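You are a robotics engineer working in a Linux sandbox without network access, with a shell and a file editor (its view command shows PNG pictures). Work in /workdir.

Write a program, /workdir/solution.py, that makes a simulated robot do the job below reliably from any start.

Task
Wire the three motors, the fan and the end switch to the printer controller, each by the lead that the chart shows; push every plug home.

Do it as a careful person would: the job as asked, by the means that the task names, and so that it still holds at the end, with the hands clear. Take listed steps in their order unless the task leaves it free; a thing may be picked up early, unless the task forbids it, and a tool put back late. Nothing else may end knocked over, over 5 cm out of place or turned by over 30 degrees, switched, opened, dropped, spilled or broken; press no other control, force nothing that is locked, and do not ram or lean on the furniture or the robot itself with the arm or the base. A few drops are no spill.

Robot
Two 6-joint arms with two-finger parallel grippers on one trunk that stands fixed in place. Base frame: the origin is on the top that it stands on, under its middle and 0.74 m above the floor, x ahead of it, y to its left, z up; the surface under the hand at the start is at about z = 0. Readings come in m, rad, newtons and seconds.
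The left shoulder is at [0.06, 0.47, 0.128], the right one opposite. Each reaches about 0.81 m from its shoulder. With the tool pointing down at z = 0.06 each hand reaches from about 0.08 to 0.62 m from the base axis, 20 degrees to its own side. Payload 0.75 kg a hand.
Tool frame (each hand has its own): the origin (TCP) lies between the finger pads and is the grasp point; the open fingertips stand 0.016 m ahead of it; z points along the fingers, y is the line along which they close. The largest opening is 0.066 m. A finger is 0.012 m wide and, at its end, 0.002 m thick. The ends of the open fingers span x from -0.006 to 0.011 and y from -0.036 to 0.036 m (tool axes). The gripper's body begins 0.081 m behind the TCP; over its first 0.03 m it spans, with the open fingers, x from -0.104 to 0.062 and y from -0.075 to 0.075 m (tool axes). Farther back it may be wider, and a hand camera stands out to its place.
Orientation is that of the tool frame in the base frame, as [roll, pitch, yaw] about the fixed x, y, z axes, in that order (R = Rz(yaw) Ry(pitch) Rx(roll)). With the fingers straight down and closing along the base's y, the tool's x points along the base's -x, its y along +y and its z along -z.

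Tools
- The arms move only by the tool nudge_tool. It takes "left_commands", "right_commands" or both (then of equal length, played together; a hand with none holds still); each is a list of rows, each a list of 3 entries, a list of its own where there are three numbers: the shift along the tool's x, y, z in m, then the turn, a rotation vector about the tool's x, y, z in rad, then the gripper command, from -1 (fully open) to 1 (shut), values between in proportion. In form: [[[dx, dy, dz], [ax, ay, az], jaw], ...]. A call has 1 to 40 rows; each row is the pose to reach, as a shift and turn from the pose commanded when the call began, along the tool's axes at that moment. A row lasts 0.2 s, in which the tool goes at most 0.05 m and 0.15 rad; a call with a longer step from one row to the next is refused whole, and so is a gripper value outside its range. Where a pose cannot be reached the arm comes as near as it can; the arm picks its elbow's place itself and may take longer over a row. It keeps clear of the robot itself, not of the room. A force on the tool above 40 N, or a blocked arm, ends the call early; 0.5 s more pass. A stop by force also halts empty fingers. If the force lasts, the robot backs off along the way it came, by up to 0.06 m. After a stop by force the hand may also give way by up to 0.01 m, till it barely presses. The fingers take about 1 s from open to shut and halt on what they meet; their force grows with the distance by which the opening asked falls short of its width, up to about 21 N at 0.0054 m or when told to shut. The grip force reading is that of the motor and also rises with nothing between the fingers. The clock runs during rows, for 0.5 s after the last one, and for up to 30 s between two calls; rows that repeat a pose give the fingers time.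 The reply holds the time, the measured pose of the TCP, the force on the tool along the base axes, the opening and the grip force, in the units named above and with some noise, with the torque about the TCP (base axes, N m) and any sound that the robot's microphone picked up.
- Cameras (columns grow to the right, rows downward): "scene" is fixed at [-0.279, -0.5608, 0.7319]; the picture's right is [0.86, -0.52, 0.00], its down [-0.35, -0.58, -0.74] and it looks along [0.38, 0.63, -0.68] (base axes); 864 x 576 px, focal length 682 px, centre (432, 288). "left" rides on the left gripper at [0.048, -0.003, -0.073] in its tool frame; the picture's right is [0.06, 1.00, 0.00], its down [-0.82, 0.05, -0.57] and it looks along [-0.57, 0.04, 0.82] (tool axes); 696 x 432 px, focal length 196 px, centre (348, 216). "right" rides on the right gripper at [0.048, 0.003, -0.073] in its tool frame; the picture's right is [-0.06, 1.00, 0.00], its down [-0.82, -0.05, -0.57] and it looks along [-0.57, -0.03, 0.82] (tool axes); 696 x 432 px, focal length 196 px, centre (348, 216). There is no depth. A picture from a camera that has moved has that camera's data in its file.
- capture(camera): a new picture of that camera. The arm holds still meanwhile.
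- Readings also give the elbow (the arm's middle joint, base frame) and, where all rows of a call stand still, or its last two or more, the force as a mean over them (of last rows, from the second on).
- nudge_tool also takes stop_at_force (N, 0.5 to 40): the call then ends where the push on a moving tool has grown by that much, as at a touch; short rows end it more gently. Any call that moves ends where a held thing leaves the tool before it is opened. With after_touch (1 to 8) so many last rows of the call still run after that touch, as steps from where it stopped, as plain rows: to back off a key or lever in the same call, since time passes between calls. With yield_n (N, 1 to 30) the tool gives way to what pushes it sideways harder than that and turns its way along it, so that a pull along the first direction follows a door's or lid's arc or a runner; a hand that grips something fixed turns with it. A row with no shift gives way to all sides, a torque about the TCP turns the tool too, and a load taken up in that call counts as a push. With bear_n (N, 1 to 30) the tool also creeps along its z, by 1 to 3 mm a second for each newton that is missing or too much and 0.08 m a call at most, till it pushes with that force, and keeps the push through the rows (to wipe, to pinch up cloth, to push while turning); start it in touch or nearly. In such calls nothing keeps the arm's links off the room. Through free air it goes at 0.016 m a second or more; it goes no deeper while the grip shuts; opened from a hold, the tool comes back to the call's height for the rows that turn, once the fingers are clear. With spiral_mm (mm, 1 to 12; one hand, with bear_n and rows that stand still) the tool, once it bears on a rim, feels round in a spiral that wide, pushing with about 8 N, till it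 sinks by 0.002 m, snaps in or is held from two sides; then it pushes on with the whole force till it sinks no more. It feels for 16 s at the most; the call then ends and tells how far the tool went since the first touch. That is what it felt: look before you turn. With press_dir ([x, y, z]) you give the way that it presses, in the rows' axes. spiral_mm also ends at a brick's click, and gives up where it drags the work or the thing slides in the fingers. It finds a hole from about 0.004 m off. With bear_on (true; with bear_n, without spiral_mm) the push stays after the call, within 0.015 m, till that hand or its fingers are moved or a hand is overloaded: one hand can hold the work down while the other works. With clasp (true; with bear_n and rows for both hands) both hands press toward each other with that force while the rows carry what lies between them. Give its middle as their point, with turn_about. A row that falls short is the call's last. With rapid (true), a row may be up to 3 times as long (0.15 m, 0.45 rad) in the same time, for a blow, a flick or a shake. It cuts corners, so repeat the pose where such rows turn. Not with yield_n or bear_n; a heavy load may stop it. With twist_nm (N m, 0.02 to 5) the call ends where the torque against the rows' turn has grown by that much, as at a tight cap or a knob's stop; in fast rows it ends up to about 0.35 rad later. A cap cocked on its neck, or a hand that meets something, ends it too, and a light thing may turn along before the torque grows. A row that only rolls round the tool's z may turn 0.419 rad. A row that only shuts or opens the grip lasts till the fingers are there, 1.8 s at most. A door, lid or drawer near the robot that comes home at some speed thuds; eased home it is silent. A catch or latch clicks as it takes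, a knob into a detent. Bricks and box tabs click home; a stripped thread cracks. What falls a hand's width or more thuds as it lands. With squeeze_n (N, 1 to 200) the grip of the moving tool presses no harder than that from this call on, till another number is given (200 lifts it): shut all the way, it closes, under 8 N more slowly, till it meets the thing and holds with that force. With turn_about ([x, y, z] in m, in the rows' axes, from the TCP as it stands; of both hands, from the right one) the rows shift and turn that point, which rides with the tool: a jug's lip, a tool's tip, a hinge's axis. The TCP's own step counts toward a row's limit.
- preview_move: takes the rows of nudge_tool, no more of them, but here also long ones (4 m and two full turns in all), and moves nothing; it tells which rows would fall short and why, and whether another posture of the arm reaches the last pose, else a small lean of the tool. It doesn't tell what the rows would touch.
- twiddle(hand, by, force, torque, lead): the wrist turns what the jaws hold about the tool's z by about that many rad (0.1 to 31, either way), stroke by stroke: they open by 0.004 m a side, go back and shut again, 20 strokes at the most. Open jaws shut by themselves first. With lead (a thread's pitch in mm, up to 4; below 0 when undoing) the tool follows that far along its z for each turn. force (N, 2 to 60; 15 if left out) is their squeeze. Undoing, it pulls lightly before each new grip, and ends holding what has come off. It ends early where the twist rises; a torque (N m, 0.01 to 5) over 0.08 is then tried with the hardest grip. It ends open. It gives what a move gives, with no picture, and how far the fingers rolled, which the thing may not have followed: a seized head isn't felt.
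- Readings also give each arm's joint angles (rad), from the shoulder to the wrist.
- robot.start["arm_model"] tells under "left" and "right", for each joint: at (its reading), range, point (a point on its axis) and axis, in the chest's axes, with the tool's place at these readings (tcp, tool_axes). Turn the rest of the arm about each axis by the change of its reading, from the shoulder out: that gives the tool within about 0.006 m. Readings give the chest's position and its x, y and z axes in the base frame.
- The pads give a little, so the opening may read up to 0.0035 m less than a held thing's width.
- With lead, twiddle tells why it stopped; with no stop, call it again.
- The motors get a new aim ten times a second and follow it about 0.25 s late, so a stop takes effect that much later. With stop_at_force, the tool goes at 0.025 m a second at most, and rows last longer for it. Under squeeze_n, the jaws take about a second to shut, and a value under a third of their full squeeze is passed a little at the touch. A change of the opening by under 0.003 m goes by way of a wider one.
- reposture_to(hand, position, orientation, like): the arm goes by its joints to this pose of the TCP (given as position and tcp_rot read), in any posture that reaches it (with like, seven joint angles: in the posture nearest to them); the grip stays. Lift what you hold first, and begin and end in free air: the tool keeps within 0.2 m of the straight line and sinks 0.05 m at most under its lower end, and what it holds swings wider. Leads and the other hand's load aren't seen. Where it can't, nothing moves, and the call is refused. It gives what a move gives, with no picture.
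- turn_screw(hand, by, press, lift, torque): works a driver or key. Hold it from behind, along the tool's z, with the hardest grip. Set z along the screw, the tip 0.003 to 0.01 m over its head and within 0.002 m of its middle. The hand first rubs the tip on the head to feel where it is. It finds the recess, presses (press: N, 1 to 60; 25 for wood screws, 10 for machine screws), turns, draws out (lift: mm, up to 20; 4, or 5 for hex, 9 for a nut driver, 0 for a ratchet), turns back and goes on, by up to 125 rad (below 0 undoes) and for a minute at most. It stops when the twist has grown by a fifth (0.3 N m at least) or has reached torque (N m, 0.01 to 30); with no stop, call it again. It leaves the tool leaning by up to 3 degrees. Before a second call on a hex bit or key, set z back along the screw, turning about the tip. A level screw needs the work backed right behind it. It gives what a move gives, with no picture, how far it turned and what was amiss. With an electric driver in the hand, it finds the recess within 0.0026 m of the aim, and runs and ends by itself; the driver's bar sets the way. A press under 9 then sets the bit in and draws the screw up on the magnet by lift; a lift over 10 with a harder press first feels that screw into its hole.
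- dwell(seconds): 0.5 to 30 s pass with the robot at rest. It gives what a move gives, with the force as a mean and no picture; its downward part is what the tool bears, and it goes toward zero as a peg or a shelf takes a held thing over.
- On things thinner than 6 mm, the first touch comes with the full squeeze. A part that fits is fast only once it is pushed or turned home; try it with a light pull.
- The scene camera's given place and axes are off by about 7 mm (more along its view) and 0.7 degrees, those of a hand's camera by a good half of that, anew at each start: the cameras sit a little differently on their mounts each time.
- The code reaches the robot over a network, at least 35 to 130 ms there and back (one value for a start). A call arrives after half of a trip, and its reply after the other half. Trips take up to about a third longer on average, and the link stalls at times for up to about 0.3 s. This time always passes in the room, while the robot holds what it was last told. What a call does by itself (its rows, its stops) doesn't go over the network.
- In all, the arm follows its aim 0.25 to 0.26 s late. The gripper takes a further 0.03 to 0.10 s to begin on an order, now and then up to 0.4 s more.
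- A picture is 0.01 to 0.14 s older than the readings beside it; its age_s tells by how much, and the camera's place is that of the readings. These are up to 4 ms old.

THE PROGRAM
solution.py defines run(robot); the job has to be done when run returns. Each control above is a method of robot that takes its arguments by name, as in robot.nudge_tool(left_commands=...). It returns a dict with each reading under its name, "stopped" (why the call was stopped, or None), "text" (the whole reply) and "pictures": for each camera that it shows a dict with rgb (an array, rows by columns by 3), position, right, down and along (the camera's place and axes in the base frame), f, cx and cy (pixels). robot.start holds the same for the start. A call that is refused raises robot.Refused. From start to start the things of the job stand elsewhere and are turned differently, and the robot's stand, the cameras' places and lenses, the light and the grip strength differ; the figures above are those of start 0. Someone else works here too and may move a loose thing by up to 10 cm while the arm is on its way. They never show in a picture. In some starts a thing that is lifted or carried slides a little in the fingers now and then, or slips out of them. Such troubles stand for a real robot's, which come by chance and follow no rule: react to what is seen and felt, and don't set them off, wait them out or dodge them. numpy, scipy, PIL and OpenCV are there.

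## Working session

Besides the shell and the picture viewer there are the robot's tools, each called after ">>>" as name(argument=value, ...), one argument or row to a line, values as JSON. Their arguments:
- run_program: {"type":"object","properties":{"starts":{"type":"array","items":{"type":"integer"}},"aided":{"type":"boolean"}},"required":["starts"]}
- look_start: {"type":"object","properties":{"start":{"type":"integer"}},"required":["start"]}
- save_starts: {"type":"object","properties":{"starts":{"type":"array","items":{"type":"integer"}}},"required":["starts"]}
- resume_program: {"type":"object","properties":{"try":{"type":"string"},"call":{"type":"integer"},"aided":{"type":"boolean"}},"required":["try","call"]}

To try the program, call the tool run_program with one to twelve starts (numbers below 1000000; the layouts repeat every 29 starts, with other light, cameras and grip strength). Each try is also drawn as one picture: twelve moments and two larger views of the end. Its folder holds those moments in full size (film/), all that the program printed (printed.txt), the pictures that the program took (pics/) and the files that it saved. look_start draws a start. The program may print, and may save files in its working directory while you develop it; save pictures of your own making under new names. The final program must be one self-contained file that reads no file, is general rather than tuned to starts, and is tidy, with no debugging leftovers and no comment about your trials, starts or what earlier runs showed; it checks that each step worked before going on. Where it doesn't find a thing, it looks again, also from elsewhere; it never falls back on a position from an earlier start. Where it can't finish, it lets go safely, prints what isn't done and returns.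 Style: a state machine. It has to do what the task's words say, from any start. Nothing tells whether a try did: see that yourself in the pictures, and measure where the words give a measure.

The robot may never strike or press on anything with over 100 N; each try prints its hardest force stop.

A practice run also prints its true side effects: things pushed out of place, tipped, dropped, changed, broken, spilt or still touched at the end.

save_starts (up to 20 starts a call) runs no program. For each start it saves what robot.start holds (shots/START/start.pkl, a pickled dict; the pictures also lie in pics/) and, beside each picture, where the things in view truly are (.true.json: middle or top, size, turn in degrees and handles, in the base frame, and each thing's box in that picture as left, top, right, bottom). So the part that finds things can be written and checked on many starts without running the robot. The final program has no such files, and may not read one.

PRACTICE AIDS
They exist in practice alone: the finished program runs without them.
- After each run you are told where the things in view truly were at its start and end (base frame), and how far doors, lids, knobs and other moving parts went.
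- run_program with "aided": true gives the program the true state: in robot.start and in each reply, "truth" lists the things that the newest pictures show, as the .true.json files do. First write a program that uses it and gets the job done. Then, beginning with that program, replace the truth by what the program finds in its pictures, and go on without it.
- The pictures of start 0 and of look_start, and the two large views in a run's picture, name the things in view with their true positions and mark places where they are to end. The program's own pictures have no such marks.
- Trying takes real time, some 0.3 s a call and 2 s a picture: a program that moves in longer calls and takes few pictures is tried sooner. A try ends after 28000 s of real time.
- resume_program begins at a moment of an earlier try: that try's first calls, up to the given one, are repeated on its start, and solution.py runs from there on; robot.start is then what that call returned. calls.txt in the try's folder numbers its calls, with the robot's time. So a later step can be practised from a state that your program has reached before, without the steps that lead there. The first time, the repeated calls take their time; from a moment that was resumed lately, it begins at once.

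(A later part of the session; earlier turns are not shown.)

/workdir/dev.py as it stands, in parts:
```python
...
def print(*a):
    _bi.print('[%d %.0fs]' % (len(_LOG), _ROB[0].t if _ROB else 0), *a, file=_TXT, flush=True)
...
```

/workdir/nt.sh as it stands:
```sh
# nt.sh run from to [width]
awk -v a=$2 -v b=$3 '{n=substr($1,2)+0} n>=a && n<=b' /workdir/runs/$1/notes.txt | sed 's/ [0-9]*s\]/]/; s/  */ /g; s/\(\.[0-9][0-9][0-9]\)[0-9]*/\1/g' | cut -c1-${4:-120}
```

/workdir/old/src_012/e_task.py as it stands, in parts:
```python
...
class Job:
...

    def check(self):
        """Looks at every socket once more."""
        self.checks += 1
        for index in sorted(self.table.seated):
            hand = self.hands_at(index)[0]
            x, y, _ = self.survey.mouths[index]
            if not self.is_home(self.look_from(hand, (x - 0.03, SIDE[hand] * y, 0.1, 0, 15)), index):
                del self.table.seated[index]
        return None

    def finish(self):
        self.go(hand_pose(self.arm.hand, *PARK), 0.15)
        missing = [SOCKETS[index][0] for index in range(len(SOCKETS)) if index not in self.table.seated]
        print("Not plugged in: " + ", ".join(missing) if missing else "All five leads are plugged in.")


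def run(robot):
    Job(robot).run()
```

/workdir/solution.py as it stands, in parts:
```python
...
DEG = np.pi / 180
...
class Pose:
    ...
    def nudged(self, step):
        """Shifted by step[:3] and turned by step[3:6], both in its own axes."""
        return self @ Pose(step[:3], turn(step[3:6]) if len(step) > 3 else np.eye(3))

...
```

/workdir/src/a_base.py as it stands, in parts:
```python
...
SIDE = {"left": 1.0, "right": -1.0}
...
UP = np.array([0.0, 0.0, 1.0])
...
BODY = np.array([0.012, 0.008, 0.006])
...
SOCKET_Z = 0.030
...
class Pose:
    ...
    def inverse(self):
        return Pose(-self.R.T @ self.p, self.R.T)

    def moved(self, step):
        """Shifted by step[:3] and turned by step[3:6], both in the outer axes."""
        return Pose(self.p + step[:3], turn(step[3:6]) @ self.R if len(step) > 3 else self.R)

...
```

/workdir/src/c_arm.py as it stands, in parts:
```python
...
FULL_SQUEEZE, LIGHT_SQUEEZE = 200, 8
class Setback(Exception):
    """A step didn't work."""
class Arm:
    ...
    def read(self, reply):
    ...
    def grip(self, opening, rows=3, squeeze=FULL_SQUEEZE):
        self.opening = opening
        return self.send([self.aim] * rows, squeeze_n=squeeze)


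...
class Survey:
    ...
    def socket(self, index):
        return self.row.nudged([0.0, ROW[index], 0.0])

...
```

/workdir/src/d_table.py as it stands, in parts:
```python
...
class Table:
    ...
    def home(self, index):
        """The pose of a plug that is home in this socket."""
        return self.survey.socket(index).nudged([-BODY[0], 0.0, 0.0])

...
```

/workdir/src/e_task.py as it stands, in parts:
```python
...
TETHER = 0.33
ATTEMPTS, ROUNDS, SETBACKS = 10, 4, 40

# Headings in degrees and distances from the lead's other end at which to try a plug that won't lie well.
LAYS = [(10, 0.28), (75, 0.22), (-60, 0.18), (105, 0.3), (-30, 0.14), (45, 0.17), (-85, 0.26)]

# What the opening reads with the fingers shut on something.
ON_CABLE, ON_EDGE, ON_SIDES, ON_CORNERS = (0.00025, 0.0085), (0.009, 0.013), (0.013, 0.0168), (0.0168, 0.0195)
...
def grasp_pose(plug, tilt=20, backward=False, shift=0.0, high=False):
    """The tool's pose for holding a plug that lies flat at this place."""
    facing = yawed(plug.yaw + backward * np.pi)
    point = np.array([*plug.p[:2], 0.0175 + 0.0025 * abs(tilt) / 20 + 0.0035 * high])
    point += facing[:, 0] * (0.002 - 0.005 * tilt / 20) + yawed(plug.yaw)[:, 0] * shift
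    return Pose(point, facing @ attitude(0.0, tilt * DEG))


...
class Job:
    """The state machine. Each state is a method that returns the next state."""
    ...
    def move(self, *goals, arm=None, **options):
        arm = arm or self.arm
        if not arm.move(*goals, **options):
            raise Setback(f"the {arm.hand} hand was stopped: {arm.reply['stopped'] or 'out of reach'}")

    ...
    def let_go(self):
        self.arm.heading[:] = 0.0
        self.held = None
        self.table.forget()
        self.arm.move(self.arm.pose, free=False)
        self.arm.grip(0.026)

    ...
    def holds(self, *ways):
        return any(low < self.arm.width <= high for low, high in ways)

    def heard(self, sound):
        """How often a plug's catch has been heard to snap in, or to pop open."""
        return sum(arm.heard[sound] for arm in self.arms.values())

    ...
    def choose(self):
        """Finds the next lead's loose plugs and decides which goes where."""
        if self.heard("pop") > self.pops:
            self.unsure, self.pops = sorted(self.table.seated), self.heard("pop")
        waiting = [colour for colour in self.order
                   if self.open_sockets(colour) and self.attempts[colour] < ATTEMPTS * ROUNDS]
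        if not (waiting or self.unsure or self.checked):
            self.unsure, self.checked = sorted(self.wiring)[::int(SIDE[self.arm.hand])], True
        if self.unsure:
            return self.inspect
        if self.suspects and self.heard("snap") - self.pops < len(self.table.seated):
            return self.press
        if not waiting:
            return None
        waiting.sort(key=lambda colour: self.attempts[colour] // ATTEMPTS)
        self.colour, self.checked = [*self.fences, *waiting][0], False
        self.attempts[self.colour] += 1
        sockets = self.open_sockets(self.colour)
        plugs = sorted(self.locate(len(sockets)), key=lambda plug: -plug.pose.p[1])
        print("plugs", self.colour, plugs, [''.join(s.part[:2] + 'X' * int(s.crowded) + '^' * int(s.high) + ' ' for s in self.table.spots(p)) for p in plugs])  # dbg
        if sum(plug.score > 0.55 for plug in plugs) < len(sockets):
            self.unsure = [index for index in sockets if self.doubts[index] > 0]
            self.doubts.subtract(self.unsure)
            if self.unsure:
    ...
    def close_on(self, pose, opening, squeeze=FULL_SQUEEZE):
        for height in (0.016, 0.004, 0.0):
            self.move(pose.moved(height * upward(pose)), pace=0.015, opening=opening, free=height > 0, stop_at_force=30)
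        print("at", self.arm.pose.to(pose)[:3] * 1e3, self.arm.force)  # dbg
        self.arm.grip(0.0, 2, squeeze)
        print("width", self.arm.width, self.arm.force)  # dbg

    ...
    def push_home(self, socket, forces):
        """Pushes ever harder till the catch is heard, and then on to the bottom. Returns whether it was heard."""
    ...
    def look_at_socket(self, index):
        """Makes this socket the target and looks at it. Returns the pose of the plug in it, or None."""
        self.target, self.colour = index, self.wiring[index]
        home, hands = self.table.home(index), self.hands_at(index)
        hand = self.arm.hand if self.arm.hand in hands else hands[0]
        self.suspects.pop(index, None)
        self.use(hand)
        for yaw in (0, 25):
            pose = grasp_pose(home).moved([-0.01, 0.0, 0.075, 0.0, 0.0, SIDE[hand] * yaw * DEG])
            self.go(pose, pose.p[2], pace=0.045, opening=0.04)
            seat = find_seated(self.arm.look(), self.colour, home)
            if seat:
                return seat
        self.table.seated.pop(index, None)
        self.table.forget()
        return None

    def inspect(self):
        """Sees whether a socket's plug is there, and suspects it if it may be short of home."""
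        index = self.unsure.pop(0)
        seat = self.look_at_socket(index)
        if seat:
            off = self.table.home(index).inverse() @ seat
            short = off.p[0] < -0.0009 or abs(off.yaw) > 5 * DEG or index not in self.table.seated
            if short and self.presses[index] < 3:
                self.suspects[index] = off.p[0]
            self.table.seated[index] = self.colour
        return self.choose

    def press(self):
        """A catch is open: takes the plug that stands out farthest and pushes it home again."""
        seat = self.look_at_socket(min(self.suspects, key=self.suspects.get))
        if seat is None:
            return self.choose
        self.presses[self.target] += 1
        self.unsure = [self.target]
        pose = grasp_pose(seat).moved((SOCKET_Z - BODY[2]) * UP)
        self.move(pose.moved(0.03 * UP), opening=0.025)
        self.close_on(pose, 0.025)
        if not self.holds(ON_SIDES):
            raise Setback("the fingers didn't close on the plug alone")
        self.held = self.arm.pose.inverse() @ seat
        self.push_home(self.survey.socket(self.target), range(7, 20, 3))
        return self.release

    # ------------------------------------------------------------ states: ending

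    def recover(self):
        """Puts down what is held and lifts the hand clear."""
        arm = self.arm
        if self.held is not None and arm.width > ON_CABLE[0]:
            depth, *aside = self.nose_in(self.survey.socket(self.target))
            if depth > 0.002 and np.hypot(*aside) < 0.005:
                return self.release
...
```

```bash
cd /workdir && cat mkres.py; cat exp_resume.py | head -50; cat src/d_table.py
```

```text
# mkres.py run hand seated : solution.py that carries on from a resumed moment
import sys,pickle
from off import *
j=job_at(sys.argv[1],[]); L=load(sys.argv[1])
st={k:v for k,v in L[0][2].items() if k=='arm_model' or k.startswith('chest')}
mounts={h:(a.mount.p.tolist(),a.mount.R.tolist()) for h,a in j.arms.items()}
pre=f'''
STATE=np.array({j.survey.state.tolist()}); POSTURE={[L[0][2][h+"_joint angles"] for h in HANDS]!r}
SIGHT=[(h,np.array(q),i,np.array(p)) for h,q,i,p in {[(h,q.tolist(),[int(x) for x in i],p.tolist()) for h,q,i,p in j.survey.sightings]!r}]
HAND={sys.argv[2]!r}; SEATED={[int(c) for c in sys.argv[3]]}; ORDER=['red','yellow','purple','green','blue']
_ST={st!r}; _MO={mounts!r}
_ai=Arm.__init__
def _ai2(self,robot,hand):
    robot.start.update(_ST)
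    if hand not in robot.start.get('pictures',{{}}): robot.start.setdefault('pictures',{{}}).update(robot.capture(camera=hand)['pictures'])
    _ai(self,robot,hand); self.mount=Pose(*_MO[hand])
Arm.__init__=_ai2
'''
import glob
open('solution.py','w').write(''.join(open(f).read() for f in sorted(glob.glob('src/[a-e]_*.py')))+pre+open('exp_resume.py').read()+open('dev.py').read())


def run(robot):
    job = Job(robot)
    job.survey.state[:] = STATE
    job.survey.guess[24:26] = STATE[24:26]
    job.survey.spread *= 0.2; job.survey.guess[:] = STATE; job.survey.covariance = np.diag(job.survey.spread ** 2) * 0.1
    for k, hand in enumerate(HANDS):
        job.arms[hand].errors = job.survey.state[12 * k:12 * k + 12].copy()
        job.arms[hand].posture = POSTURE[k]
        job.arms[hand].opening = job.arms[hand].width
    job.survey.sightings = SIGHT
    job.wiring = {0:'red',1:'blue',2:'red',3:'green',4:'blue',5:'purple',6:'yellow',7:'green',8:'yellow',9:'purple'}
    job.table.seated = {k: job.wiring[k] for k in SEATED}
    job.order = ORDER
    job.arm = job.arms[HAND]
    job.find_sockets = job.choose
    job.checked = True
    job.run()


# ---------------------------------------------------------------- the table

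def patch(xs, ys):
    return np.array([[x, y, 0.0] for x, y in itertools.product(xs, ys)])


# A place for the fingers on a plug: how far along it, how wide they open, and whether cables lie under their tips.
Spot = collections.namedtuple("Spot", "part shift opening high crowded")
PARTS = {"body": ((0.0, -0.004, 0.003), 0.008), "boot": ((-0.022, -0.026), 0.004), "nose": ((0.019,), 0.006)}


class Table:
    """The cables and the plugs on the table, as the hand cameras last saw them."""

    CELL, CORNER, CELLS = 0.002, np.array([-0.08, -0.68]), (350, 680)
    PLUG = patch(np.arange(-0.020, 0.0201, 0.002), np.arange(-0.007, 0.0071, 0.002))
    FINGER = np.arange(-0.007, 0.0071, 0.002)

    def __init__(self, survey):
        self.survey = survey
        cells = np.moveaxis(np.indices(self.CELLS), 0, -1)
        self.points = np.dstack([self.CORNER + cells * self.CELL, np.full(self.CELLS, 0.003)])
        self.cables = np.zeros(self.CELLS, np.uint8)
        self.seated = {}
        self.forget()

    def forget(self):
        """Marks all that was seen as out of date."""
        self.detail, self.plugs = np.zeros(self.CELLS), []

    def cells(self, points):
        cells = np.rint((points[..., :2] - self.CORNER) / self.CELL).astype(int).clip(0, np.array(self.CELLS) - 1)
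        return cells[..., 0], cells[..., 1]

    def among_devices(self, points):
        x, y = np.moveaxis(self.survey.row.inverse()(points)[..., :2], -1, 0)
        return (x > -0.002) & (y > ROW[-1] - 0.045) & (y < ROW[0] + 0.045)

    def open_ground(self, points):
        """Whether these places lie on the table, and not where the devices or the chart stand."""
        x, y = points[..., 0], np.abs(points[..., 1])
        return (x > -0.08) & (x < 0.62) & (y < 0.68) & ~((x > 0.37) & (y < 0.38)) & ~self.among_devices(points)

    def clears(self, pose):
        """Whether a hand in this pose stays clear of the devices, their plugs, the chart, the wall and the trunk."""
        hull = pose(HAND_HULL)
        x, y, z = hull.T
        chart = (x > 0.38 + CHART_LEAN * z) & (np.abs(y) < 0.36) & (z < 0.29)
        plugs = self.among_devices(hull + [0.035, 0.0, 0.0]) & (z < 0.042) & (HAND_HULL[:, 2] < 0)
        trunk = cv2.pointPolygonTest(cv2.convexHull(hull[:, :2].astype(np.float32)), (0.0, 0.0), True) > -0.005
        return not (trunk or np.any(chart | plugs | (x > 0.62) | (self.among_devices(hull) & (z < 0.09))))

    def home(self, index):
        """The pose of a plug that is home in this socket."""
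        return self.survey.socket(index).nudged([-BODY[0], 0.0, 0.0])

    def note(self, view):
        """Takes in a picture. Returns the loose plugs that it shows."""
        def is_seated(plug):
            return any(np.linalg.norm(view.project(self.home(index).p) - view.project(plug.pose.p))
                       < 0.018 * view.scale(plug.pose.p)
                       for index, colour in self.seated.items() if colour == plug.colour)

        found = [plug for plug in find_plugs(view, HUES, self.open_ground) if not is_seated(plug)]
        labels = np.where(view.brightest < 0.25, np.nan, 0.0).astype(np.float32)
        for number, colour in enumerate(HUES, 1):
            mask = (view.mask(colour) & (view.saturation > 0.27) & (view.brightest > 0.1)).astype(np.uint8)
            for plug in found:
                if plug.colour == colour:
                    cv2.fillConvexPoly(mask, view.outline(plug.pose(box_corners(BODY + 0.0025))), 0)
            labels[mask > 0] = number
        pixels = (view.project(self.points) - 0.5).clip(-9, 999).astype(np.float32)
        seen = cv2.remap(labels, pixels, None, cv2.INTER_NEAREST, borderValue=np.nan)
        detail = view.pose.p[2] / ((self.points - view.pose.p) ** 2).sum(-1)
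        better = ~np.isnan(seen) & (detail > 0.9 * self.detail) & (detail > 0.8)
        self.cables[better] = (seen * self.open_ground(self.points))[better]
        self.detail[better] = detail[better]
        for plug in found:
            same = [other for other in self.plugs
                    if other.colour == plug.colour and np.linalg.norm(other.pose.p - plug.pose.p) < 0.015]
            if all(other.quality < 1.1 * plug.quality for other in same):
                self.plugs = [other for other in self.plugs if other not in same] + [plug]
        return found

    def cable(self, colour):
        return self.cables == list(HUES).index(colour) + 1

    def loose(self, colour):
        """The loose plugs of a colour, the best seen first."""
        return sorted((plug for plug in self.plugs if plug.colour == colour), key=lambda plug: -plug.score)

    def solids(self, but=None):
        """The cells that plugs take up."""
        taken = np.zeros(self.CELLS, bool)
        for plug in self.plugs:
            if but is None or plug.colour != but.colour or np.linalg.norm(plug.pose.p - but.pose.p) > 0.015:
                taken[self.cells(lying(*plug.pose.p[:2], plug.pose.yaw)(self.PLUG))] = True
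        for index in self.seated:
            taken[self.cells(self.home(index).nudged([-0.015, 0.0, 0.0])(self.PLUG * [2, 1, 1]))] = True
        return taken

    def room(self, taken):
        """For each cell, how far the nearest taken one is."""
        return cv2.distanceTransform((~taken).astype(np.uint8), cv2.DIST_L2, 5) * self.CELL

    def spots(self, plug):
        """The best place for the fingers on each part of a plug."""
        solids, flat, spots = self.solids(plug), lying(*plug.pose.p[:2], plug.pose.yaw), []
        foreign = (self.cables > 0) & ~self.cable(plug.colour)
        for part, (shifts, half) in PARTS.items():
            choices = []
            for shift in shifts:
                tips = self.cells(flat(patch(self.FINGER + shift, np.outer([-1, 1], half + np.array([0.003, 0.005, 0.007])).flat)))
                between = self.cells(flat(patch(self.FINGER + shift, np.arange(-half - 0.007, half + 0.0071, 0.002))))
                covered = plug.covered if part == "body" else foreign[between].sum() > 1
                high = part == "body" and np.count_nonzero(self.cables[tips]) > 1
                choices.append(Spot(part, shift, 2 * half + 0.009, high, covered or solids[tips].any()))
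            spots.append(min(choices, key=lambda spot: (spot.crowded, spot.high)))
        return spots

    def cable_holds(self, colour, middle):
        """Places where the fingers fit round a lead's cable, as (point, direction), those near the middle first."""
        own = self.cable(colour)
        points = self.points[own]
        room = self.room(self.solids() | ((self.cables > 0) & ~own))[own]
        fresh = room > 0.008
        for k in np.argsort(np.linalg.norm(points - middle, axis=1) + 8 * (0.016 - room).clip(0)):
            distances = np.linalg.norm(points - points[k], axis=1)
            near = points[distances < 0.012]
            if fresh[k] and len(near) > 10:
                spread, axes = np.linalg.eigh(np.cov(near[:, :2].T))
                if spread[0] < 0.002 ** 2 and spread[1] > 0.005 ** 2:
                    fresh &= distances > 0.01
                    yield near.mean(0), np.arctan2(axes[1, 1], axes[0, 1])

    def free_places(self, colour, middle, heading):
        """Poses for a plug with room round it, near this middle and heading, the best first."""
        own = self.cable(colour)
        fixed = ~self.open_ground(self.points) | (np.linalg.norm(self.points, axis=-1) < 0.075)
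        room = np.minimum(self.room(self.solids() | fixed | ((self.cables > 0) & ~own)), self.room(own) + 0.008)
        places = patch(np.arange(-0.08, 0.081, 0.008), np.arange(-0.16, 0.161, 0.008)) + [*middle, 0.0]
        shape = np.vstack([patch([-0.02, 0.018], [0.0]), patch([-0.007, 0.007], [-0.01, 0.0, 0.01])])
        yaws = heading + np.array([0, 25, -25, 50, -50]) * DEG
        costs = [np.linalg.norm(places[:, :2] - middle, axis=1) + 0.04 * abs(yaw - heading)
                 - 12 * room[self.cells(places[:, None] + shape @ yawed(yaw).T)].min(1).clip(0, 0.018) for yaw in yaws]
        for k in np.argsort(np.ravel(costs))[:1500]:
            yield lying(*places[k % len(places), :2], yaws[k // len(places)])
```

```bash
cd /workdir && cat src/b_vision.py
```

```text
# ---------------------------------------------------------------- pictures

def camera_pose(picture):
    axes = np.array([picture["right"], picture["down"], picture["along"]], float).T
    return Pose(picture["position"], Rotation.from_matrix(axes).as_matrix())


def sample(image, points):
    """The image at sub-pixel places (NaN outside of it)."""
    grid = (points.reshape(points.shape[0], -1, 2) - 0.5).astype(np.float32)
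    values = cv2.remap(image, grid, None, cv2.INTER_LINEAR, borderValue=np.nan)
    return values.reshape(points.shape[:-1])


class View:
    """A hand camera's picture, balanced so that the table is white, and where it was taken from."""

    def __init__(self, picture, pose):
        self.pose, self.f = pose, picture["f"]
        self.centre = np.array([picture["cx"], picture["cy"]])
        rgb = picture["rgb"].astype(np.float32)
        table = rgb[:150:2, ::2].reshape(-1, 3)
        level = table.min(1)
        self.rgb = rgb / np.maximum(np.median(table[level >= np.median(level)], 0), 1.0)
        red, green, blue = np.moveaxis(self.rgb, 2, 0)
        self.chroma = np.dstack([red - (green + blue) / 2, np.float32(0.866) * (green - blue)])
        self.brightest = np.maximum(np.maximum(red, green), blue)
        self.whiteness = np.minimum(np.minimum(red, green), blue)
        self.saturation = cv2.magnitude(self.chroma[..., 0], self.chroma[..., 1]) / (self.brightest + 0.08)

    def project(self, points, pose=None):
        pose = pose or self.pose
        local = (np.asarray(points) - pose.p) @ pose.R
        return self.centre + self.f * local[..., :2] / np.maximum(local[..., 2:], 1e-3)

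    def rays(self, pixels):
        flat = (np.asarray(pixels, float) - self.centre) / self.f
        return np.concatenate([flat, np.ones_like(flat[..., :1])], -1) @ self.pose.R.T

    def at_height(self, pixels, z):
        rays = self.rays(pixels)
        return self.pose.p + rays * (z - self.pose.p[2]) / np.minimum(rays[..., 2:], -1e-3)

    def scale(self, points):
        """Pixels to a metre at these points."""
        return self.f / np.maximum((np.asarray(points) - self.pose.p) @ self.pose.R[:, 2], 1e-3)

    def shows(self, points, margin=4):
        pixels = self.project(points)
        return np.all((pixels > margin) & (pixels < 2 * self.centre - margin), -1)

    def tint(self, colour, strictness=1.0):
        """How strongly each pixel has this colour."""
        cos, sin = np.cos(HUES[colour] * DEG), np.sin(HUES[colour] * DEG)
        turned = cv2.transform(self.chroma, np.array([[cos, sin], [-sin, cos]]))
        return (turned[..., 0] - np.float32(strictness) * np.abs(turned[..., 1])).clip(0)

    def mask(self, colour):
        return (self.tint(colour, 2.25) > 0) & (self.saturation > 0.2)

    def outline(self, points):
        """The pixel polygon round these points."""
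        return cv2.convexHull(self.project(points).clip(-999, 1999).astype(np.int32))

    def core(self, pose):
        """The pixels that lie well inside the body of a plug at this pose."""
        blank = np.zeros(self.brightest.shape, np.uint8)
        return cv2.fillConvexPoly(blank, self.outline(pose(box_corners(BODY - 0.002))), 1) > 0


Fit = collections.namedtuple("Fit", "pose share swell")
SWELL = (-0.3, 0.12)


def fit_edges(view, image, outline, start, spread, reaches, hidden=None, swell=(0.0, 0.15)):
    """Moves a model so that its edges lie on those of the image.

    outline(eye) lists the model's edges, spread is how far the model may shift and turn in its own
    axes, and hidden(pose, pixels) marks places to leave out. swell is the expected value and the
    spread of the pixels by which blur moves the edges outward. The fit's share tells how much of
    the outline was found where the model has it."""
    spread, step = np.r_[spread, swell[1]], np.zeros(7)
    fractions = np.array([0.14, 0.32, 0.5, 0.68, 0.86])
    for reach in reaches:
        pose = start.nudged(step)
        first, last, inner, sign = map(np.array, zip(*outline(pose.inverse()(view.pose.p))))
        points = first[:, None] + (last - first)[:, None] * fractions[:, None]
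        pixels = view.project(pose(points))
        along = pixels[:, -1] - pixels[:, 0]
        length = np.linalg.norm(along, axis=1) + 1e-6
        normal = along[:, ::-1] * [1, -1] / length[:, None]
        normal *= (sign * np.sign(((pixels[:, 0] - view.project(pose(inner))) * normal).sum(1)))[:, None]
        across = np.arange(-reach - 2, reach + 2.01, 0.25)
        beside = along[:, None] * np.array([-0.08, 0.0, 0.08])[:, None]
        profile = sample(image, pixels[:, :, None, None] + beside[:, None, :, None]
                         + normal[:, None, None, None] * across[:, None]).mean(2)
        drop, across = np.nan_to_num(profile[..., :-4] - profile[..., 4:]), across[2:-2]
        best = np.argmax(drop * np.exp(-0.5 * (across / reach) ** 2) * (np.abs(across) <= reach), -1)
        peak = np.take_along_axis(drop, best[..., None], -1)
        mass = (drop - 0.3 * peak).clip(0) * (np.abs(across - across[best][..., None]) <= 1.5)
        found = pixels + normal[:, None] * ((mass * across).sum(-1) / (mass.sum(-1) + 1e-9))[..., None]
        usable = np.repeat(np.minimum(length / 12, 1.0)[:, None], len(fractions), 1)
        if hidden:
            usable *= ~hidden(pose, pixels)
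        strength = (peak[..., 0] / (0.25 * np.percentile(peak, 80) + 1e-6) - 0.3).clip(0, 1)
        weight = (usable * strength).ravel()

        def misses(x):
            gap = view.project(start.nudged(x)(points)) - found
            return (gap * normal[:, None]).sum(-1).ravel() + swell[0] + x[6]

        miss, slope = jacobian(misses, step)
        change = np.zeros(7)
        for tolerance in (reach, reach / 2, max(reach / 4, 0.35)):
            robust = weight / (1 + ((miss + slope @ change) / tolerance) ** 2) / 0.4 ** 2
            change = -np.linalg.solve(slope.T * robust @ slope + np.diag(spread ** -2),
                                      slope.T * robust @ miss + step / spread ** 2)
        step = step + change
    good = (np.abs(miss + slope @ change) < 0.8) * weight
    return Fit(start.nudged(step), good.sum() / (usable.sum() + 1e-6), swell[0] + step[6])


# ---------------------------------------------------------------- plugs

def fit_plug(view, colour, start, spread, reaches=(4, 3, 2, 1.5), swell=(-0.1, 0.2)):
    def behind_boot(pose, pixels):
        root, end = view.project(pose([[-BODY[0], 0, 0], [-BODY[0] - BOOT - 0.01, 0, 0]]))
        along = (((pixels - root) @ (end - root)) / ((end - root) @ (end - root) + 1e-6)).clip(0, 1)
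        gap = np.linalg.norm(pixels - root - along[..., None] * (end - root), axis=-1)
        return gap < 0.0042 * view.scale(pose.p) + 0.5

    return fit_edges(view, view.tint(colour), lambda eye: box_outline(np.zeros(3), BODY, eye, FILLET),
                     start, spread, reaches, behind_boot, swell)


def lying(x, y, yaw, roll=0.0):
    """The pose of a plug that rests on the table."""
    height = FILLET + (BODY[1:] - FILLET) @ np.abs([np.sin(roll), np.cos(roll)])
    return Pose([x, y, height], yawed(yaw) @ turn([roll, 0, 0]))


def match_body(view, evidence, poses, slack):
    """Slides the silhouettes of these poses over the evidence, by up to slack.

    Returns for each pose its best score and the pixel at which its middle then lies."""
    middle, scale = view.project(poses[0].p), view.scale(poses[0].p)
    zoom = min(1.0, 1100.0 / scale)
    half = int(np.abs(view.project(poses[0].p + box_corners([0.016, 0.016, 0.012])) - middle).max() * zoom) + 3
    slack = int(slack * scale * zoom) + 1
    wide = half + slack
    warp = np.array([[zoom, 0, wide - (middle[0] - 0.5) * zoom], [0, zoom, wide - (middle[1] - 0.5) * zoom]])
    patch = cv2.warpAffine(evidence, warp, (2 * wide + 1, 2 * wide + 1))
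    ring = np.ones((2 * max(1, round(0.0025 * scale * zoom)) + 1,) * 2, np.uint8)
    scores, pixels = [], []
    for pose in poses:
        corners = (view.project(pose(box_corners(BODY - 0.0003))) - view.project(pose.p)) * zoom + half
        inside = cv2.fillConvexPoly(np.zeros((2 * half + 1,) * 2, np.uint8),
                                    cv2.convexHull((corners * 16).astype(np.int32)), 255, cv2.LINE_AA, 4)
        around = cv2.dilate(inside, ring) - inside
        template = (inside / inside.sum() - around / max(around.sum(), 1)).astype(np.float32)
        _, score, _, place = cv2.minMaxLoc(cv2.matchTemplate(patch, template, cv2.TM_CCORR))
        scores.append(score)
        pixels.append(middle + (np.array(place) - slack) / zoom)
    return np.array(scores), np.array(pixels)


def find_pinched(view, colour, expected, axis, swell):
    """A plug that is pinched along this axis of its own, or None. It may have slid and swung in the fingers."""
    evidence = (view.mask(colour) & (view.brightest > 0.06)).astype(np.float32)
    angles = np.arange(-48, 49, 8) * DEG
    poses = [expected.nudged(angle * np.eye(6)[3 + axis]) for angle in angles]
    scores, pixels = match_body(view, evidence, poses, 0.012)
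    best = np.argmax(scores - 0.1 * np.abs(angles))
    if scores[best] < 0.45:
        return None
    poses[best].p = view.pose.p + view.rays(pixels[best]) * view.f / view.scale(expected.p)
    spread = np.array([0.003, 0.003, 0.003, 0.02, 0.04, 0.04])
    spread[[axis, 3 + axis]] = 0.002, 0.2
    return fit_plug(view, colour, poses[best], spread, swell=swell)


def find_held(view, colour, expected, spread, swell):
    """The plug between the camera's own fingers, or None. If it hasn't slipped, it is within spread of expected."""
    fit = find_pinched(view, colour, expected, 1, swell)
    if fit is None:
        return None
    change = expected.inverse() @ fit.pose
    if np.linalg.norm(change.p[::2]) < 0.003 and abs(angle_of(change.R)[1]) < 0.1:
        bound = fit_plug(view, colour, expected.nudged([0.0, change.p[1], 0.0]), spread, swell=swell)
        if bound.share > fit.share - 0.05:
            fit = bound
    return fit if fit.share > 0.5 else None


def find_seated(view, colour, home):
    """The pose of the plug that sits in a socket, more or less deep, or None."""
    fits = [fit_plug(view, colour, home.nudged([-out, 0.0, 0.0]), [0.003, 0.002, 0.0003, 0.02, 0.03, 0.06], swell=SWELL)
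            for out in (0.0, 0.005)]
    fit = fits[int(fits[1].share > fits[0].share + 0.05)]
    print("   seated fit", (home.inverse() @ fit.pose).p * 1e3, (home.inverse() @ fit.pose).yaw / DEG, fit.share, view.mask(colour)[view.core(fit.pose)].mean())  # dbg
    return fit.pose if fit.share > 0.4 and view.mask(colour)[view.core(fit.pose)].mean() > 0.4 else None


def nose_first(view, pose):
    """Turns a plug's pose round if its dark boot lies where its white nose should."""
    reach = BODY[0] + np.array([0.003, 0.005, 0.007])
    places = np.array([[[sign * r, 0, 0] for r in reach] for sign in (1, -1)])
    ahead, behind = np.nan_to_num(sample(view.brightest, view.project(pose(places))), nan=0.6).min(1)
    if ahead < behind:
        pose = Pose(pose.p, yawed(np.pi) @ pose.R)
    return pose, abs(ahead - behind)


class Plug:
    """A loose plug: how well it was seen, and whether another lead lies over it."""

    def __init__(self, view, colour, pose, score):
        self.colour, self.pose, self.score = colour, pose, score
        self.quality = score * np.sqrt(view.scale(pose.p))
        inside = view.core(pose)
        foreign = (view.saturation > 0.3) & (view.tint(colour, 1.5) == 0)
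        self.covered = foreign[inside].mean() > 0.04
        self.roll = wrap(2 * np.arctan2(pose.R[2, 1], pose.R[2, 2])) / 2
        self.on_edge = abs(self.roll) > 50 * DEG


def fit_lying(view, colour, evidence, seed):
    """The plug that lies at about this point, or None.

    A twisted cable may keep it from lying flat, which only a close view can tell."""
    def best_match(point, yaws, rolls, slack):
        poses = [lying(*point[:2], yaw, roll) for yaw in yaws for roll in rolls]
        scores, pixels = match_body(view, evidence, poses, slack)
        best = np.argmax(scores)
        poses[best].p = view.at_height(pixels[best], poses[best].p[2])
        return poses[best], scores[best]

    rough, score = best_match(seed, np.arange(0, 180, 12) * DEG, np.array([0, 90]) * DEG, 0.010)
    if score < 0.55:
        return None
    rough, contrast = nose_first(view, rough)
    plugs, lies = [], [([0], 0.0), ([90], 0.03), ([20, 35, 50, 65], 0.05), ([-20, -35, -50, -65], 0.05)]
    for rolls, handicap in lies if view.scale(rough.p) > 1150 else lies[:1]:
        pose, score = best_match(rough.p, rough.yaw + np.array([-7, 0, 7]) * DEG, np.array(rolls) * DEG, 0.003)
        turns = [0.08, 0.08, 0.2] if abs(pose.R[2, 2]) > 0.7 else [0.08, 0.2, 0.08]
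        pose, share, _ = fit_plug(view, colour, pose, [0.003, 0.0015, 0.0015] + turns, swell=SWELL)
        plugs.append((score * share - handicap, pose, score * share * min(1.0, 0.5 + 2 * contrast)))
    global DBG; DBG = [(round(m, 2), round(np.arctan2(p.R[2, 1], p.R[2, 2]) / DEG)) for m, p, _ in plugs]  # dbg
    plug = Plug(view, colour, *max(plugs, key=lambda plug: plug[0])[1:])
    plug.dbg = DBG  # dbg
    return plug


def find_plugs(view, colours, on_table):
    """The plugs that lie on the table; on_table(point) tells where to look."""
    plugs = []
    rows, columns = np.indices(view.whiteness.shape)
    ground = view.at_height(np.stack([columns, rows], -1) + 0.5, BODY[2])
    scale = view.scale(ground)
    region = on_table(ground) & (scale > 380)
    for colour in colours:
        mask = view.mask(colour) & region
        if mask.sum() < 30:
            continue
        typical = np.percentile(view.saturation[mask], 70)
        mask &= (view.saturation > 0.55 * typical) | (cv2.erode(mask.astype(np.uint8), np.ones((5, 5))) > 0)
        evidence = np.where(mask, 1.0, 0.5 * (view.saturation > 0.3) * ~view.mask(colour)).astype(np.float32)
        thickness = cv2.distanceTransform(mask.astype(np.uint8), cv2.DIST_L2, 5) / scale
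        for _ in range(6):
            row, column = np.unravel_index(np.argmax(thickness), thickness.shape)
            if thickness[row, column] < 0.0038:
                break
            cv2.circle(thickness, (int(column), int(row)), int(0.008 * scale[row, column]), 0, -1)
            plug = fit_lying(view, colour, evidence, ground[row, column])
            if plug:
                cv2.fillConvexPoly(thickness, view.outline(plug.pose(box_corners(BODY + 0.002))), 0)
                if plug.score > 0.2 and view.shows(plug.pose(box_corners(BODY)), 0).all():
                    plugs.append(plug)
    return plugs


# ---------------------------------------------------------------- sockets

def find_mouths(view):
    """Pixels in the middle of dark oblongs that are framed in white, with their areas."""
    grey = cv2.resize(view.whiteness, None, fx=2, fy=2, interpolation=cv2.INTER_CUBIC)
    white = cv2.dilate(cv2.GaussianBlur(grey, (0, 0), 1.5), np.ones((25, 25), np.uint8))
    mouths = []
    for level in (0.5, 0.33, 0.66):
        count, labels, stats, middles = cv2.connectedComponentsWithStats(
            (grey < level * white).astype(np.uint8), connectivity=4)
        for k in range(1, count):
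            x, y, w, h, area = stats[k]
            if not 24 < area < 2600 or w < 0.7 * h or area < 0.45 * w * h or min(x, y) == 0:
                continue
            middle = (middles[k] + 0.5) / 2
            if any(np.linalg.norm(middle - other[:2]) < 3 for other in mouths):
                continue
            blob = np.argwhere(labels[y:y + h, x:x + w] == k)[:, ::-1].astype(np.int32)
            if area < 0.85 * cv2.contourArea(cv2.convexHull(blob)) or white[y + h // 2, x] < 0.4:
                continue
            mouths.append(np.r_[middle, area / 4])
    return np.array(mouths).reshape(-1, 3)


def socket_outline(width):
    mouth = np.array([[0, -1, -1], [0, 1, -1], [0, 1, 1], [0, -1, 1]]) * [0, width / 2, MOUTH_HEIGHT / 2]
    return lambda eye: (box_outline(COLLAR * [1, 0, 0], COLLAR, eye)
                        + [(mouth[k - 1], mouth[k], np.zeros(3), -1.0) for k in range(4)])


def fit_socket(view, start, width, spread=0.0008, hidden=None):
    return fit_edges(view, view.whiteness, socket_outline(width), start, [spread] * 3 + [0.004] * 3,
                     (2, 1.5, 1.5), hidden, (0.0, 0.3))


def match_mouths(view, mouths, points, prior):
    """Pairs the mouths in a picture with the sockets at these points, for a camera whose pose has
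    the covariance prior. Returns {socket: mouth} and the camera's pose that fits them."""
    def pixels(step):
        return view.project(points, view.pose.moved(step))

    sight = points - view.pose.p
    area = 0.010 * MOUTH_HEIGHT * view.scale(points) ** 3 * np.abs(sight[:, 0]) / view.f
    sized = np.abs(np.log(mouths[None, :, 2] / area[:, None])) < 0.9

    def distances(step, covariance):
        predicted, slope = jacobian(pixels, step)
        spread = slope @ covariance @ slope.transpose(0, 2, 1) + 0.8 ** 2 * np.eye(2)
        miss = mouths[None, :, :2] - predicted[:, None]
        distance = np.einsum("sma,sab,smb->sm", miss, np.linalg.inv(spread), miss)
        return np.where(sized, distance, np.inf), np.log(np.linalg.det(spread))

    def settle(pairs, step):
        for _ in range(2):
            miss, slope = jacobian(
                lambda x: (pixels(x)[list(pairs)] - mouths[list(pairs.values()), :2]).ravel() / 0.8, step)
            covariance = np.linalg.inv(slope.T @ slope + np.linalg.inv(prior))
            step = step - covariance @ (slope.T @ miss + np.linalg.solve(prior, step))
        return step, covariance

    best = ({}, view.pose, 0.0)
    first, size = distances(np.zeros(6), prior)
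    for socket, mouth in np.argwhere(first < 14):
        if best[0].get(socket) == mouth:
            continue
        pairs, merit, step = {socket: mouth}, 16 - first[socket, mouth] - size[socket], np.zeros(6)
        while True:
            step, covariance = settle(pairs, step)
            distance, sizes = distances(step, covariance)
            cost = np.where(distance < 14, distance + sizes[:, None], np.inf)
            cost[list(pairs)], cost[:, list(pairs.values())] = np.inf, np.inf
            a, b = np.unravel_index(np.argmin(cost), cost.shape)
            if cost[a, b] > 16:
                break
            pairs[a], merit = b, merit + 16 - cost[a, b]
        if merit > best[2]:
            best = (pairs, view.pose.moved(step), merit)
    return best[:2]


# ---------------------------------------------------------------- chart

def read_chart(view, foot):
    """The colours of the chart's bars from top to bottom, or None. It leans back from about x = foot.

    If the controller hides the lowest bar, that one has the colour that is left."""
    normal, heights = np.array([1.0, 0.0, -CHART_LEAN]), {}
    for colour in HUES:
        labels = cv2.connectedComponents(view.mask(colour).astype(np.uint8))[1]
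        bars = []
        for k in np.flatnonzero(np.bincount(labels.ravel())[1:] >= 20) + 1:
            rays = view.rays(np.argwhere(labels == k)[:, ::-1] + 0.5)
            if (rays @ normal).min() > 0:
                _, y, z = (view.pose.p + rays * (foot - view.pose.p @ normal) / (rays @ normal)[:, None]).T
                if y.std() > max(3 * z.std(), 0.008) and 0 < z.mean() < 0.25:
                    bars.append((y.std(), z.mean()))
        if bars:
            heights[colour] = max(bars)[1]
    colours = sorted(HUES, key=lambda colour: -heights.get(colour, 0.0))
    gaps = -np.diff(sorted(heights.values(), reverse=True))
    if len(heights) == len(HUES) or len(heights) == len(HUES) - 1 and min(heights.values()) > 1.4 * gaps.mean():
        return colours if gaps.min() > 0.65 * gaps.max() else None
    return None
```

```bash
cd /workdir && mkdir -p old/src_022 && cp src/*.py old/src_022/ && python - <<'EOF'
p='src/e_task.py'; s=open(p).read()
def rep(a,b):
    global s
    assert s.count(a)==1,(s.count(a),a)
    s=s.replace(a,b)
rep('''ATTEMPTS, ROUNDS, SETBACKS = 10, 4, 40
''','''ATTEMPTS, ROUNDS, SETBACKS = 10, 4, 40

# Gaps between a plug's shoulder and its socket at which its catch may be open, and at which it sits askew.
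DOUBTFUL, ASKEW = 0.0009, 0.0016
''')
rep('''        if not (waiting or self.unsure or self.checked):
            self.unsure, self.checked = sorted(self.wiring)[::int(SIDE[self.arm.hand])], True
        if self.unsure:
            return self.inspect
        if self.suspects and self.heard("snap") - self.pops < len(self.table.seated):
            return self.press
        if not waiting:
            return None
''','''        if self.unsure:
            return self.inspect
        caught = self.heard("snap") - self.pops >= len(self.table.seated)
        if self.suspects and (not caught or not waiting and max(self.suspects.values()) > ASKEW):
            return self.press
        if not waiting:
            return None if self.checked else self.check
''')
rep('''            if seat:
                return seat
        self.table.seated.pop(index, None)
''','''            if seat:
                off = home.inverse() @ seat
                gap = BODY[1] * abs(off.yaw) - off.p[0]
                if (gap > DOUBTFUL or index not in self.table.seated) and self.presses[index] < 3:
                    self.suspects[index] = gap
                self.table.seated[index] = self.colour
                return seat
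        self.table.seated.pop(index, None)
''')
rep('''        """Makes this socket the target and looks at it. Returns the pose of the plug in it, or None."""
''','''        """Makes this socket the target and looks at it. Returns the pose of the plug in it, or None.

        A plug that may be short of home becomes a suspect."""
''')
a=s.index('    def inspect(self):'); b=s.index('    # ------------------------------------------------------------ states: ending')
s=s[:a]+'''    def check(self):
        """Has every socket looked at once more."""
        self.unsure, self.checked = sorted(self.wiring)[::int(SIDE[self.arm.hand])], True
        return self.inspect

    def inspect(self):
        """Sees whether a socket's plug is there, and how it sits."""
        self.look_at_socket(self.unsure.pop(0))
        return self.choose

    def press(self):
        """Takes the plug that stands out farthest, sets it straight and pushes it home again."""
        seat = self.look_at_socket(max(self.suspects, key=self.suspects.get))
        if seat is None or self.presses[self.target] >= 3:
            return self.choose
        self.suspects.pop(self.target, None)
        self.presses[self.target] += 1
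        self.unsure, self.checked = [self.target], False
        pose = grasp_pose(seat).moved((SOCKET_Z - BODY[2]) * UP)
        self.move(pose.moved(0.03 * UP), opening=0.025)
        self.close_on(pose, 0.025, LIGHT_SQUEEZE)
        if not self.holds(ON_SIDES):
            raise Setback("the fingers didn't close on the plug alone")
        self.arm.grip(0.0, 2)
        self.held = self.arm.pose.inverse() @ seat
        self.push_home(self.survey.socket(self.target), range(7, 20, 3))
        return self.release

'''+s[b:]
s=s.replace("        if seat is None or self.presses[self.target] >= 3:\n","        if seat is None:\n")
open(p,'w').write(s)
s=open('exp_resume.py').read()
s=s.replace("job.checked = True","job.checked = False; job.arm.heard['snap'] = len(SEATED)")
open('exp_resume.py','w').write(s)
EOF
cat off.py; for s in 29 30 37 38; do grep -n "== inspect" runs/022_start$s/notes.txt | tail -10 | head -1; done; sed -n 1016,1020p runs/022_start29/calls.txt | cut -c1-100
```

```text
# offline job at a logged moment
from lib import *
from lg import *
def job_at(d,idx,seated={}):
    L=load(d)
    class R: pass
    r=R(); r.start=dict(L[0][2]); r.start['pictures']={c:pic(L,0,c) for c in ('left','right')}; r.Refused=Exception
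    r.preview_move=lambda **k:{'text':'ok'}
    j=Job(r)
    for i,l in enumerate(L[:40]):
        if l[0]=='capture':
            h=l[1]['camera']; e={k:a.errors.copy() for k,a in j.arms.items()}
            for q in range(i,-1,-1):
                if h+'_position' in L[q][2]: j.arms[h].read(L[q][2]); break
            r.capture=lambda camera:{'pictures':{camera:pic(L,i,camera)}}
            j.survey.sight(h,j.arms[h].look(),2 if j.survey.sightings else 6)
    j.wiring={0:'red',1:'blue',2:'red',3:'green',4:'blue',5:'purple',6:'yellow',7:'green',8:'yellow',9:'purple'}
    j.table.seated={k:j.wiring[k] for k in seated}
    for i in idx:
        i=max(k for k,l in enumerate(L) if l[0]=='capture' and k<i)
        j.table.note(view_of(L,i,j.arms)); j.arm=j.arms[L[i][1]['camera']]
    return j
if __name__=='__main__':
    import time
    j=job_at('013_start2',[296,300,309],[0,2,5,9,6,8]); j.colour='green'; j.target=7
    for p in j.table.loose('green'):
        t=time.time(); print(p.pose.p,p.roll,j.table.spots(p))
        for h,pose,s in j.grasps(p)[:8]: print('  ',h,pose.p,s.part,pose.R[:,2].round(2))
        print(time.time()-t)
    print([ (p.round(3),round(y,2)) for p,y in itertools.islice(j.table.cable_holds('green',np.array([.1,0,0])),8)])
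    j=job_at('013_start4',[620,623],[0,2,5,9,6,8,7,1,4]); j.colour='green'; j.target=3
    j.plug=j.table.loose('green')[0]; h,pose,s=j.grasps(j.plug)[0]; g,e=j.roll_with_plug(pose,s)
    print(j.plug.roll/DEG,g.p,g.R,(e.inverse()@g).p, g(HAND_HULL)[:,2].min(), upward(g), [g([0,y,0.016]) for y in(-0.0135,0.0135)])
    j.awry=True; print([(p.p,p.yaw) for p in itertools.islice(j.places(),3)])
539:[1017 1238s] == inspect ['red'] 2 left
311:[486 572s] == inspect ['blue'] 1 left
326:[542 658s] == inspect ['blue'] 1 left
307:[490 554s] == inspect ['blue'] 1 left
1016 1237.6 s capture
1017 1237.8 s preview_move
1018 1240.6 s nudge_tool
1019 1240.7 s capture
1020 1240.9 s preview_move
```

```bash
cd /workdir && OMP_NUM_THREADS=1 python mkres.py 022_start29 left 0123456789 >/dev/null && python -m py_compile solution.py
```

```text
(no output)
```

>>> resume_program(
  try="022_start29",
  call=1016,
  aided=true,
)

```text
start 29: the program ran to its end; ended at 1228 s after 87 calls; force stops 4, the hardest at 47 N; side effects: pressed on the robot itself with the arm or base; picture: runs/023_start29/film.png
truly, at the start (base frame, m): red lead middle [0.066, -0.079, 0.003]; red plug middle [0.176, -0.022, 0.006], turned -81.0 degrees; red plug middle [0.188, -0.101, 0.006], turned -81.0 degrees; blue lead middle [0.076, 0.287, 0.003]; blue plug middle [0.177, 0.358, 0.006], turned -73.0 degrees; blue plug middle [0.201, 0.281, 0.006], turned -74.0 degrees; green lead middle [0.081, 0.214, 0.003]; green plug middle [0.195, 0.218, 0.006], turned -110.0 degrees; green plug middle [0.194, 0.152, 0.006], turned -104.0 degrees; yellow lead middle [0.011, -0.24, 0.003]; yellow plug middle [0.135, -0.242, 0.006], turned -110.0 degrees; yellow plug middle [0.107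, -0.317, 0.006], turned -110.0 degrees; purple lead middle [0.116, -0.01, 0.003]; purple plug middle [0.208, 0.069, 0.006], turned -69.0 degrees; purple plug middle [0.236, -0.006, 0.006], turned -69.0 degrees; wiring chart middle [0.508, -0.033, 0.133], turned -96.0 degrees
truly, at the end (base frame, m): red lead middle [0.198, -0.146, 0.016]; red plug middle [0.199, -0.034, 0.006], turned -43.0 degrees; red plug middle [0.207, -0.085, 0.006], turned -33.0 degrees; blue lead middle [0.095, 0.248, 0.003]; blue plug middle [0.174, 0.355, 0.006], turned -51.0 degrees; blue plug middle [0.202, 0.28, 0.006], turned -46.0 degrees; green lead middle [0.095, 0.139, 0.003]; green plug middle [0.221, 0.223, 0.006], turned -75.0 degrees; green plug middle [0.175, 0.008, 0.008], turned -137.0 degrees; yellow lead middle [0.14, -0.231, 0.011]; yellow plug middle [0.211, -0.112, 0.018], turned -55.0 degrees; purple lead middle [0.236, -0.22, 0.011]; purple plug middle [0.204, -0.114, 0.007], turned 137.0 degrees; purple plug middle [0.276, -0.349, 0.03], turned 87.0 degrees; wiring chart middle [0.508, -0.033, 0.133], turned -96.0 degrees
[47 1228s] Not plugged in: X motor, Y motor, X port, Z port, Y port, STOP port
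```

```bash
cd /workdir; sh nt.sh 023_start29 0 100 170 | head -60; head -5 runs/023_start29/calls.txt; tail -3 runs/023_start29/calls.txt; wc -l runs/023_start29/calls.txt; cat runs/023_start29/printed.txt | head
```

```text
[2] == choose [None] None left
[2] == check [None] None left
[2] == inspect [None] None left
[2] unwind
[5] << reposture_to ['the left forearm leant on something, up to 5 N', 'hardest press of base, trunk or arm so far: 223 N']
[6] << nudge_tool ['hardest press of base, trunk or arm so far: 223 N']
[7] seated fit [-6.689 0.713 0.057] 0.349 0.405 0.0
[9] << nudge_tool ['hardest press of base, trunk or arm so far: 223 N']
[10] seated fit [-6.378 1.647 0.041] -6.304 0.411 0.0
[10] == choose ['red'] 0 left
[10] == inspect ['red'] 0 left
[12] << nudge_tool ['hardest press of base, trunk or arm so far: 223 N']
[13] seated fit [-4.993 -0.478 -0.018] 0.599 0.418 0.0
[15] << nudge_tool ['hardest press of base, trunk or arm so far: 223 N']
[16] seated fit [-4.164 0.207 0.011] 0.180 0.330 0.0
[16] == choose ['blue'] 1 left
[16] == inspect ['blue'] 1 left
[18] << nudge_tool ['hardest press of base, trunk or arm so far: 223 N']
[19] seated fit [-0.067 2.17 0.114] -0.255 0.454 0.0
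[21] << nudge_tool ['hardest press of base, trunk or arm so far: 223 N']
[22] seated fit [3.873 1.516 0.09 ] -6.542 0.531 0.0
[22] == choose ['red'] 2 left
[22] == inspect ['red'] 2 left
[24] << nudge_tool ['hardest press of base, trunk or arm so far: 223 N']
[25] seated fit [-3.174 1.096 -0.028] 3.921 0.489 0.0
[27] << nudge_tool ['hardest press of base, trunk or arm so far: 223 N']
[28] seated fit [-2.804 0.637 0.005] -1.503 0.632 0.0
[28] == choose ['green'] 3 left
[28] == inspect ['green'] 3 left
[30] << nudge_tool ['hardest press of base, trunk or arm so far: 223 N']
[31] seated fit [-0.002 -0.247 -0.037] -0.530 0.090 0.0
[33] << nudge_tool ['hardest press of base, trunk or arm so far: 223 N']
[34] seated fit [0.018 0.042 0.016] -4.116 0.188 0.0
[34] == choose ['blue'] 4 left
[34] == inspect ['blue'] 4 left
[36] << nudge_tool ['hardest press of base, trunk or arm so far: 223 N']
[37] seated fit [ 0.012 -0.385 -0.005] 2.614 0.090 0.0
[39] << nudge_tool ['hardest press of base, trunk or arm so far: 223 N']
[40] seated fit [ 0.39 -1.37 -0.016] 3.612 0.094 0.0
[40] == choose ['purple'] 5 left
[40] == inspect ['purple'] 5 left
[42] << nudge_tool ['hardest press of base, trunk or arm so far: 223 N']
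[42] Setback: -1.006 is not a number from -1 to 1
[42] == recover ['yellow'] 6 right
[42] Setback: -1.006 is not a number from -1 to 1
[42] == recover ['yellow'] 6 right
[42] Setback: -1.006 is not a number from -1 to 1
[42] == recover ['yellow'] 6 right
[42] Setback: -1.006 is not a number from -1 to 1
[42] == recover ['yellow'] 6 right
[42] Setback: -1.006 is not a number from -1 to 1
[42] == recover ['yellow'] 6 right
[42] Setback: -1.006 is not a number from -1 to 1
[42] == recover ['yellow'] 6 right
[42] Setback: -1.006 is not a number from -1 to 1
[42] == recover ['yellow'] 6 right
[42] Setback: -1.006 is not a number from -1 to 1
[42] == recover ['yellow'] 6 right
[42] Setback: -1.006 is not a number from -1 to 1
[42] == recover ['yellow'] 6 right
1 0.2 s preview_move
2 3.2 s nudge_tool
3 3.4 s preview_move
4 6.2 s nudge_tool
5 6.2 s capture
1060 1227.0 s nudge_tool
1061 1227.0 s preview_move
1062 1228.0 s nudge_tool
1062 runs/023_start29/calls.txt
[47 1228s] Not plugged in: X motor, Y motor, X port, Z port, Y port, STOP port
```

```bash
cd /workdir && cat > exp_skew.py <<'EOF'


# ---- practice only: skew two plugs before the first final check
_check = Job.check
def _check2(self):
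    if not getattr(self, 'spoilt', False):
        self.spoilt = True
        rng = np.random.default_rng(int(1e5 * abs(self.survey.state[0])))
        for index in rng.choice(10, 2, replace=False):
            seat = self.look_at_socket(int(index))
            if seat is None: continue
            pose = grasp_pose(seat).moved((SOCKET_Z - BODY[2]) * UP)
            self.move(pose.moved(0.03 * UP), opening=0.025)
            self.close_on(pose, 0.025, LIGHT_SQUEEZE)
            if self.holds(ON_SIDES):
                self.arm.grip(0.0, 2)
                self.held = self.arm.pose.inverse() @ seat
                yaw = rng.choice([-1, 1]) * 16 * DEG
                pivot = self.survey.socket(self.target).nudged([0.003, 0, 0])
                goal = pivot.nudged([0, 0, 0, 0, 0, yaw]) @ pivot.inverse() @ self.arm.pose
                self.arm.move(goal, pace=0.005, free=False)
                print('SPOILT', index, yaw / DEG, self.arm.force)
            self.let_go()
            pose = self.arm.pose
            self.move(pose.moved([-0.004, 0.0, 0.02]), pose.moved([-0.01, 0.0, 0.05]))
    return _check(self)
_check2.__name__ = 'check'
Job.check = _check2
EOF
cat src/[a-e]_*.py exp_skew.py dev.py > solution.py && python -m py_compile solution.py && sed -n '/def choose/,/self.attempts\[self.colour\] += 1/p' src/e_task.py
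```

```text
    def choose(self):
        """Finds the next lead's loose plugs and decides which goes where."""
        if self.heard("pop") > self.pops:
            self.unsure, self.pops = sorted(self.table.seated), self.heard("pop")
        waiting = [colour for colour in self.order
                   if self.open_sockets(colour) and self.attempts[colour] < ATTEMPTS * ROUNDS]
        if self.unsure:
            return self.inspect
        caught = self.heard("snap") - self.pops >= len(self.table.seated)
        if self.suspects and (not caught or not waiting and max(self.suspects.values()) > ASKEW):
            return self.press
        if not waiting:
            return None if self.checked else self.check
        waiting.sort(key=lambda colour: self.attempts[colour] // ATTEMPTS)
        self.colour, self.checked = [*self.fences, *waiting][0], False
        self.attempts[self.colour] += 1
```

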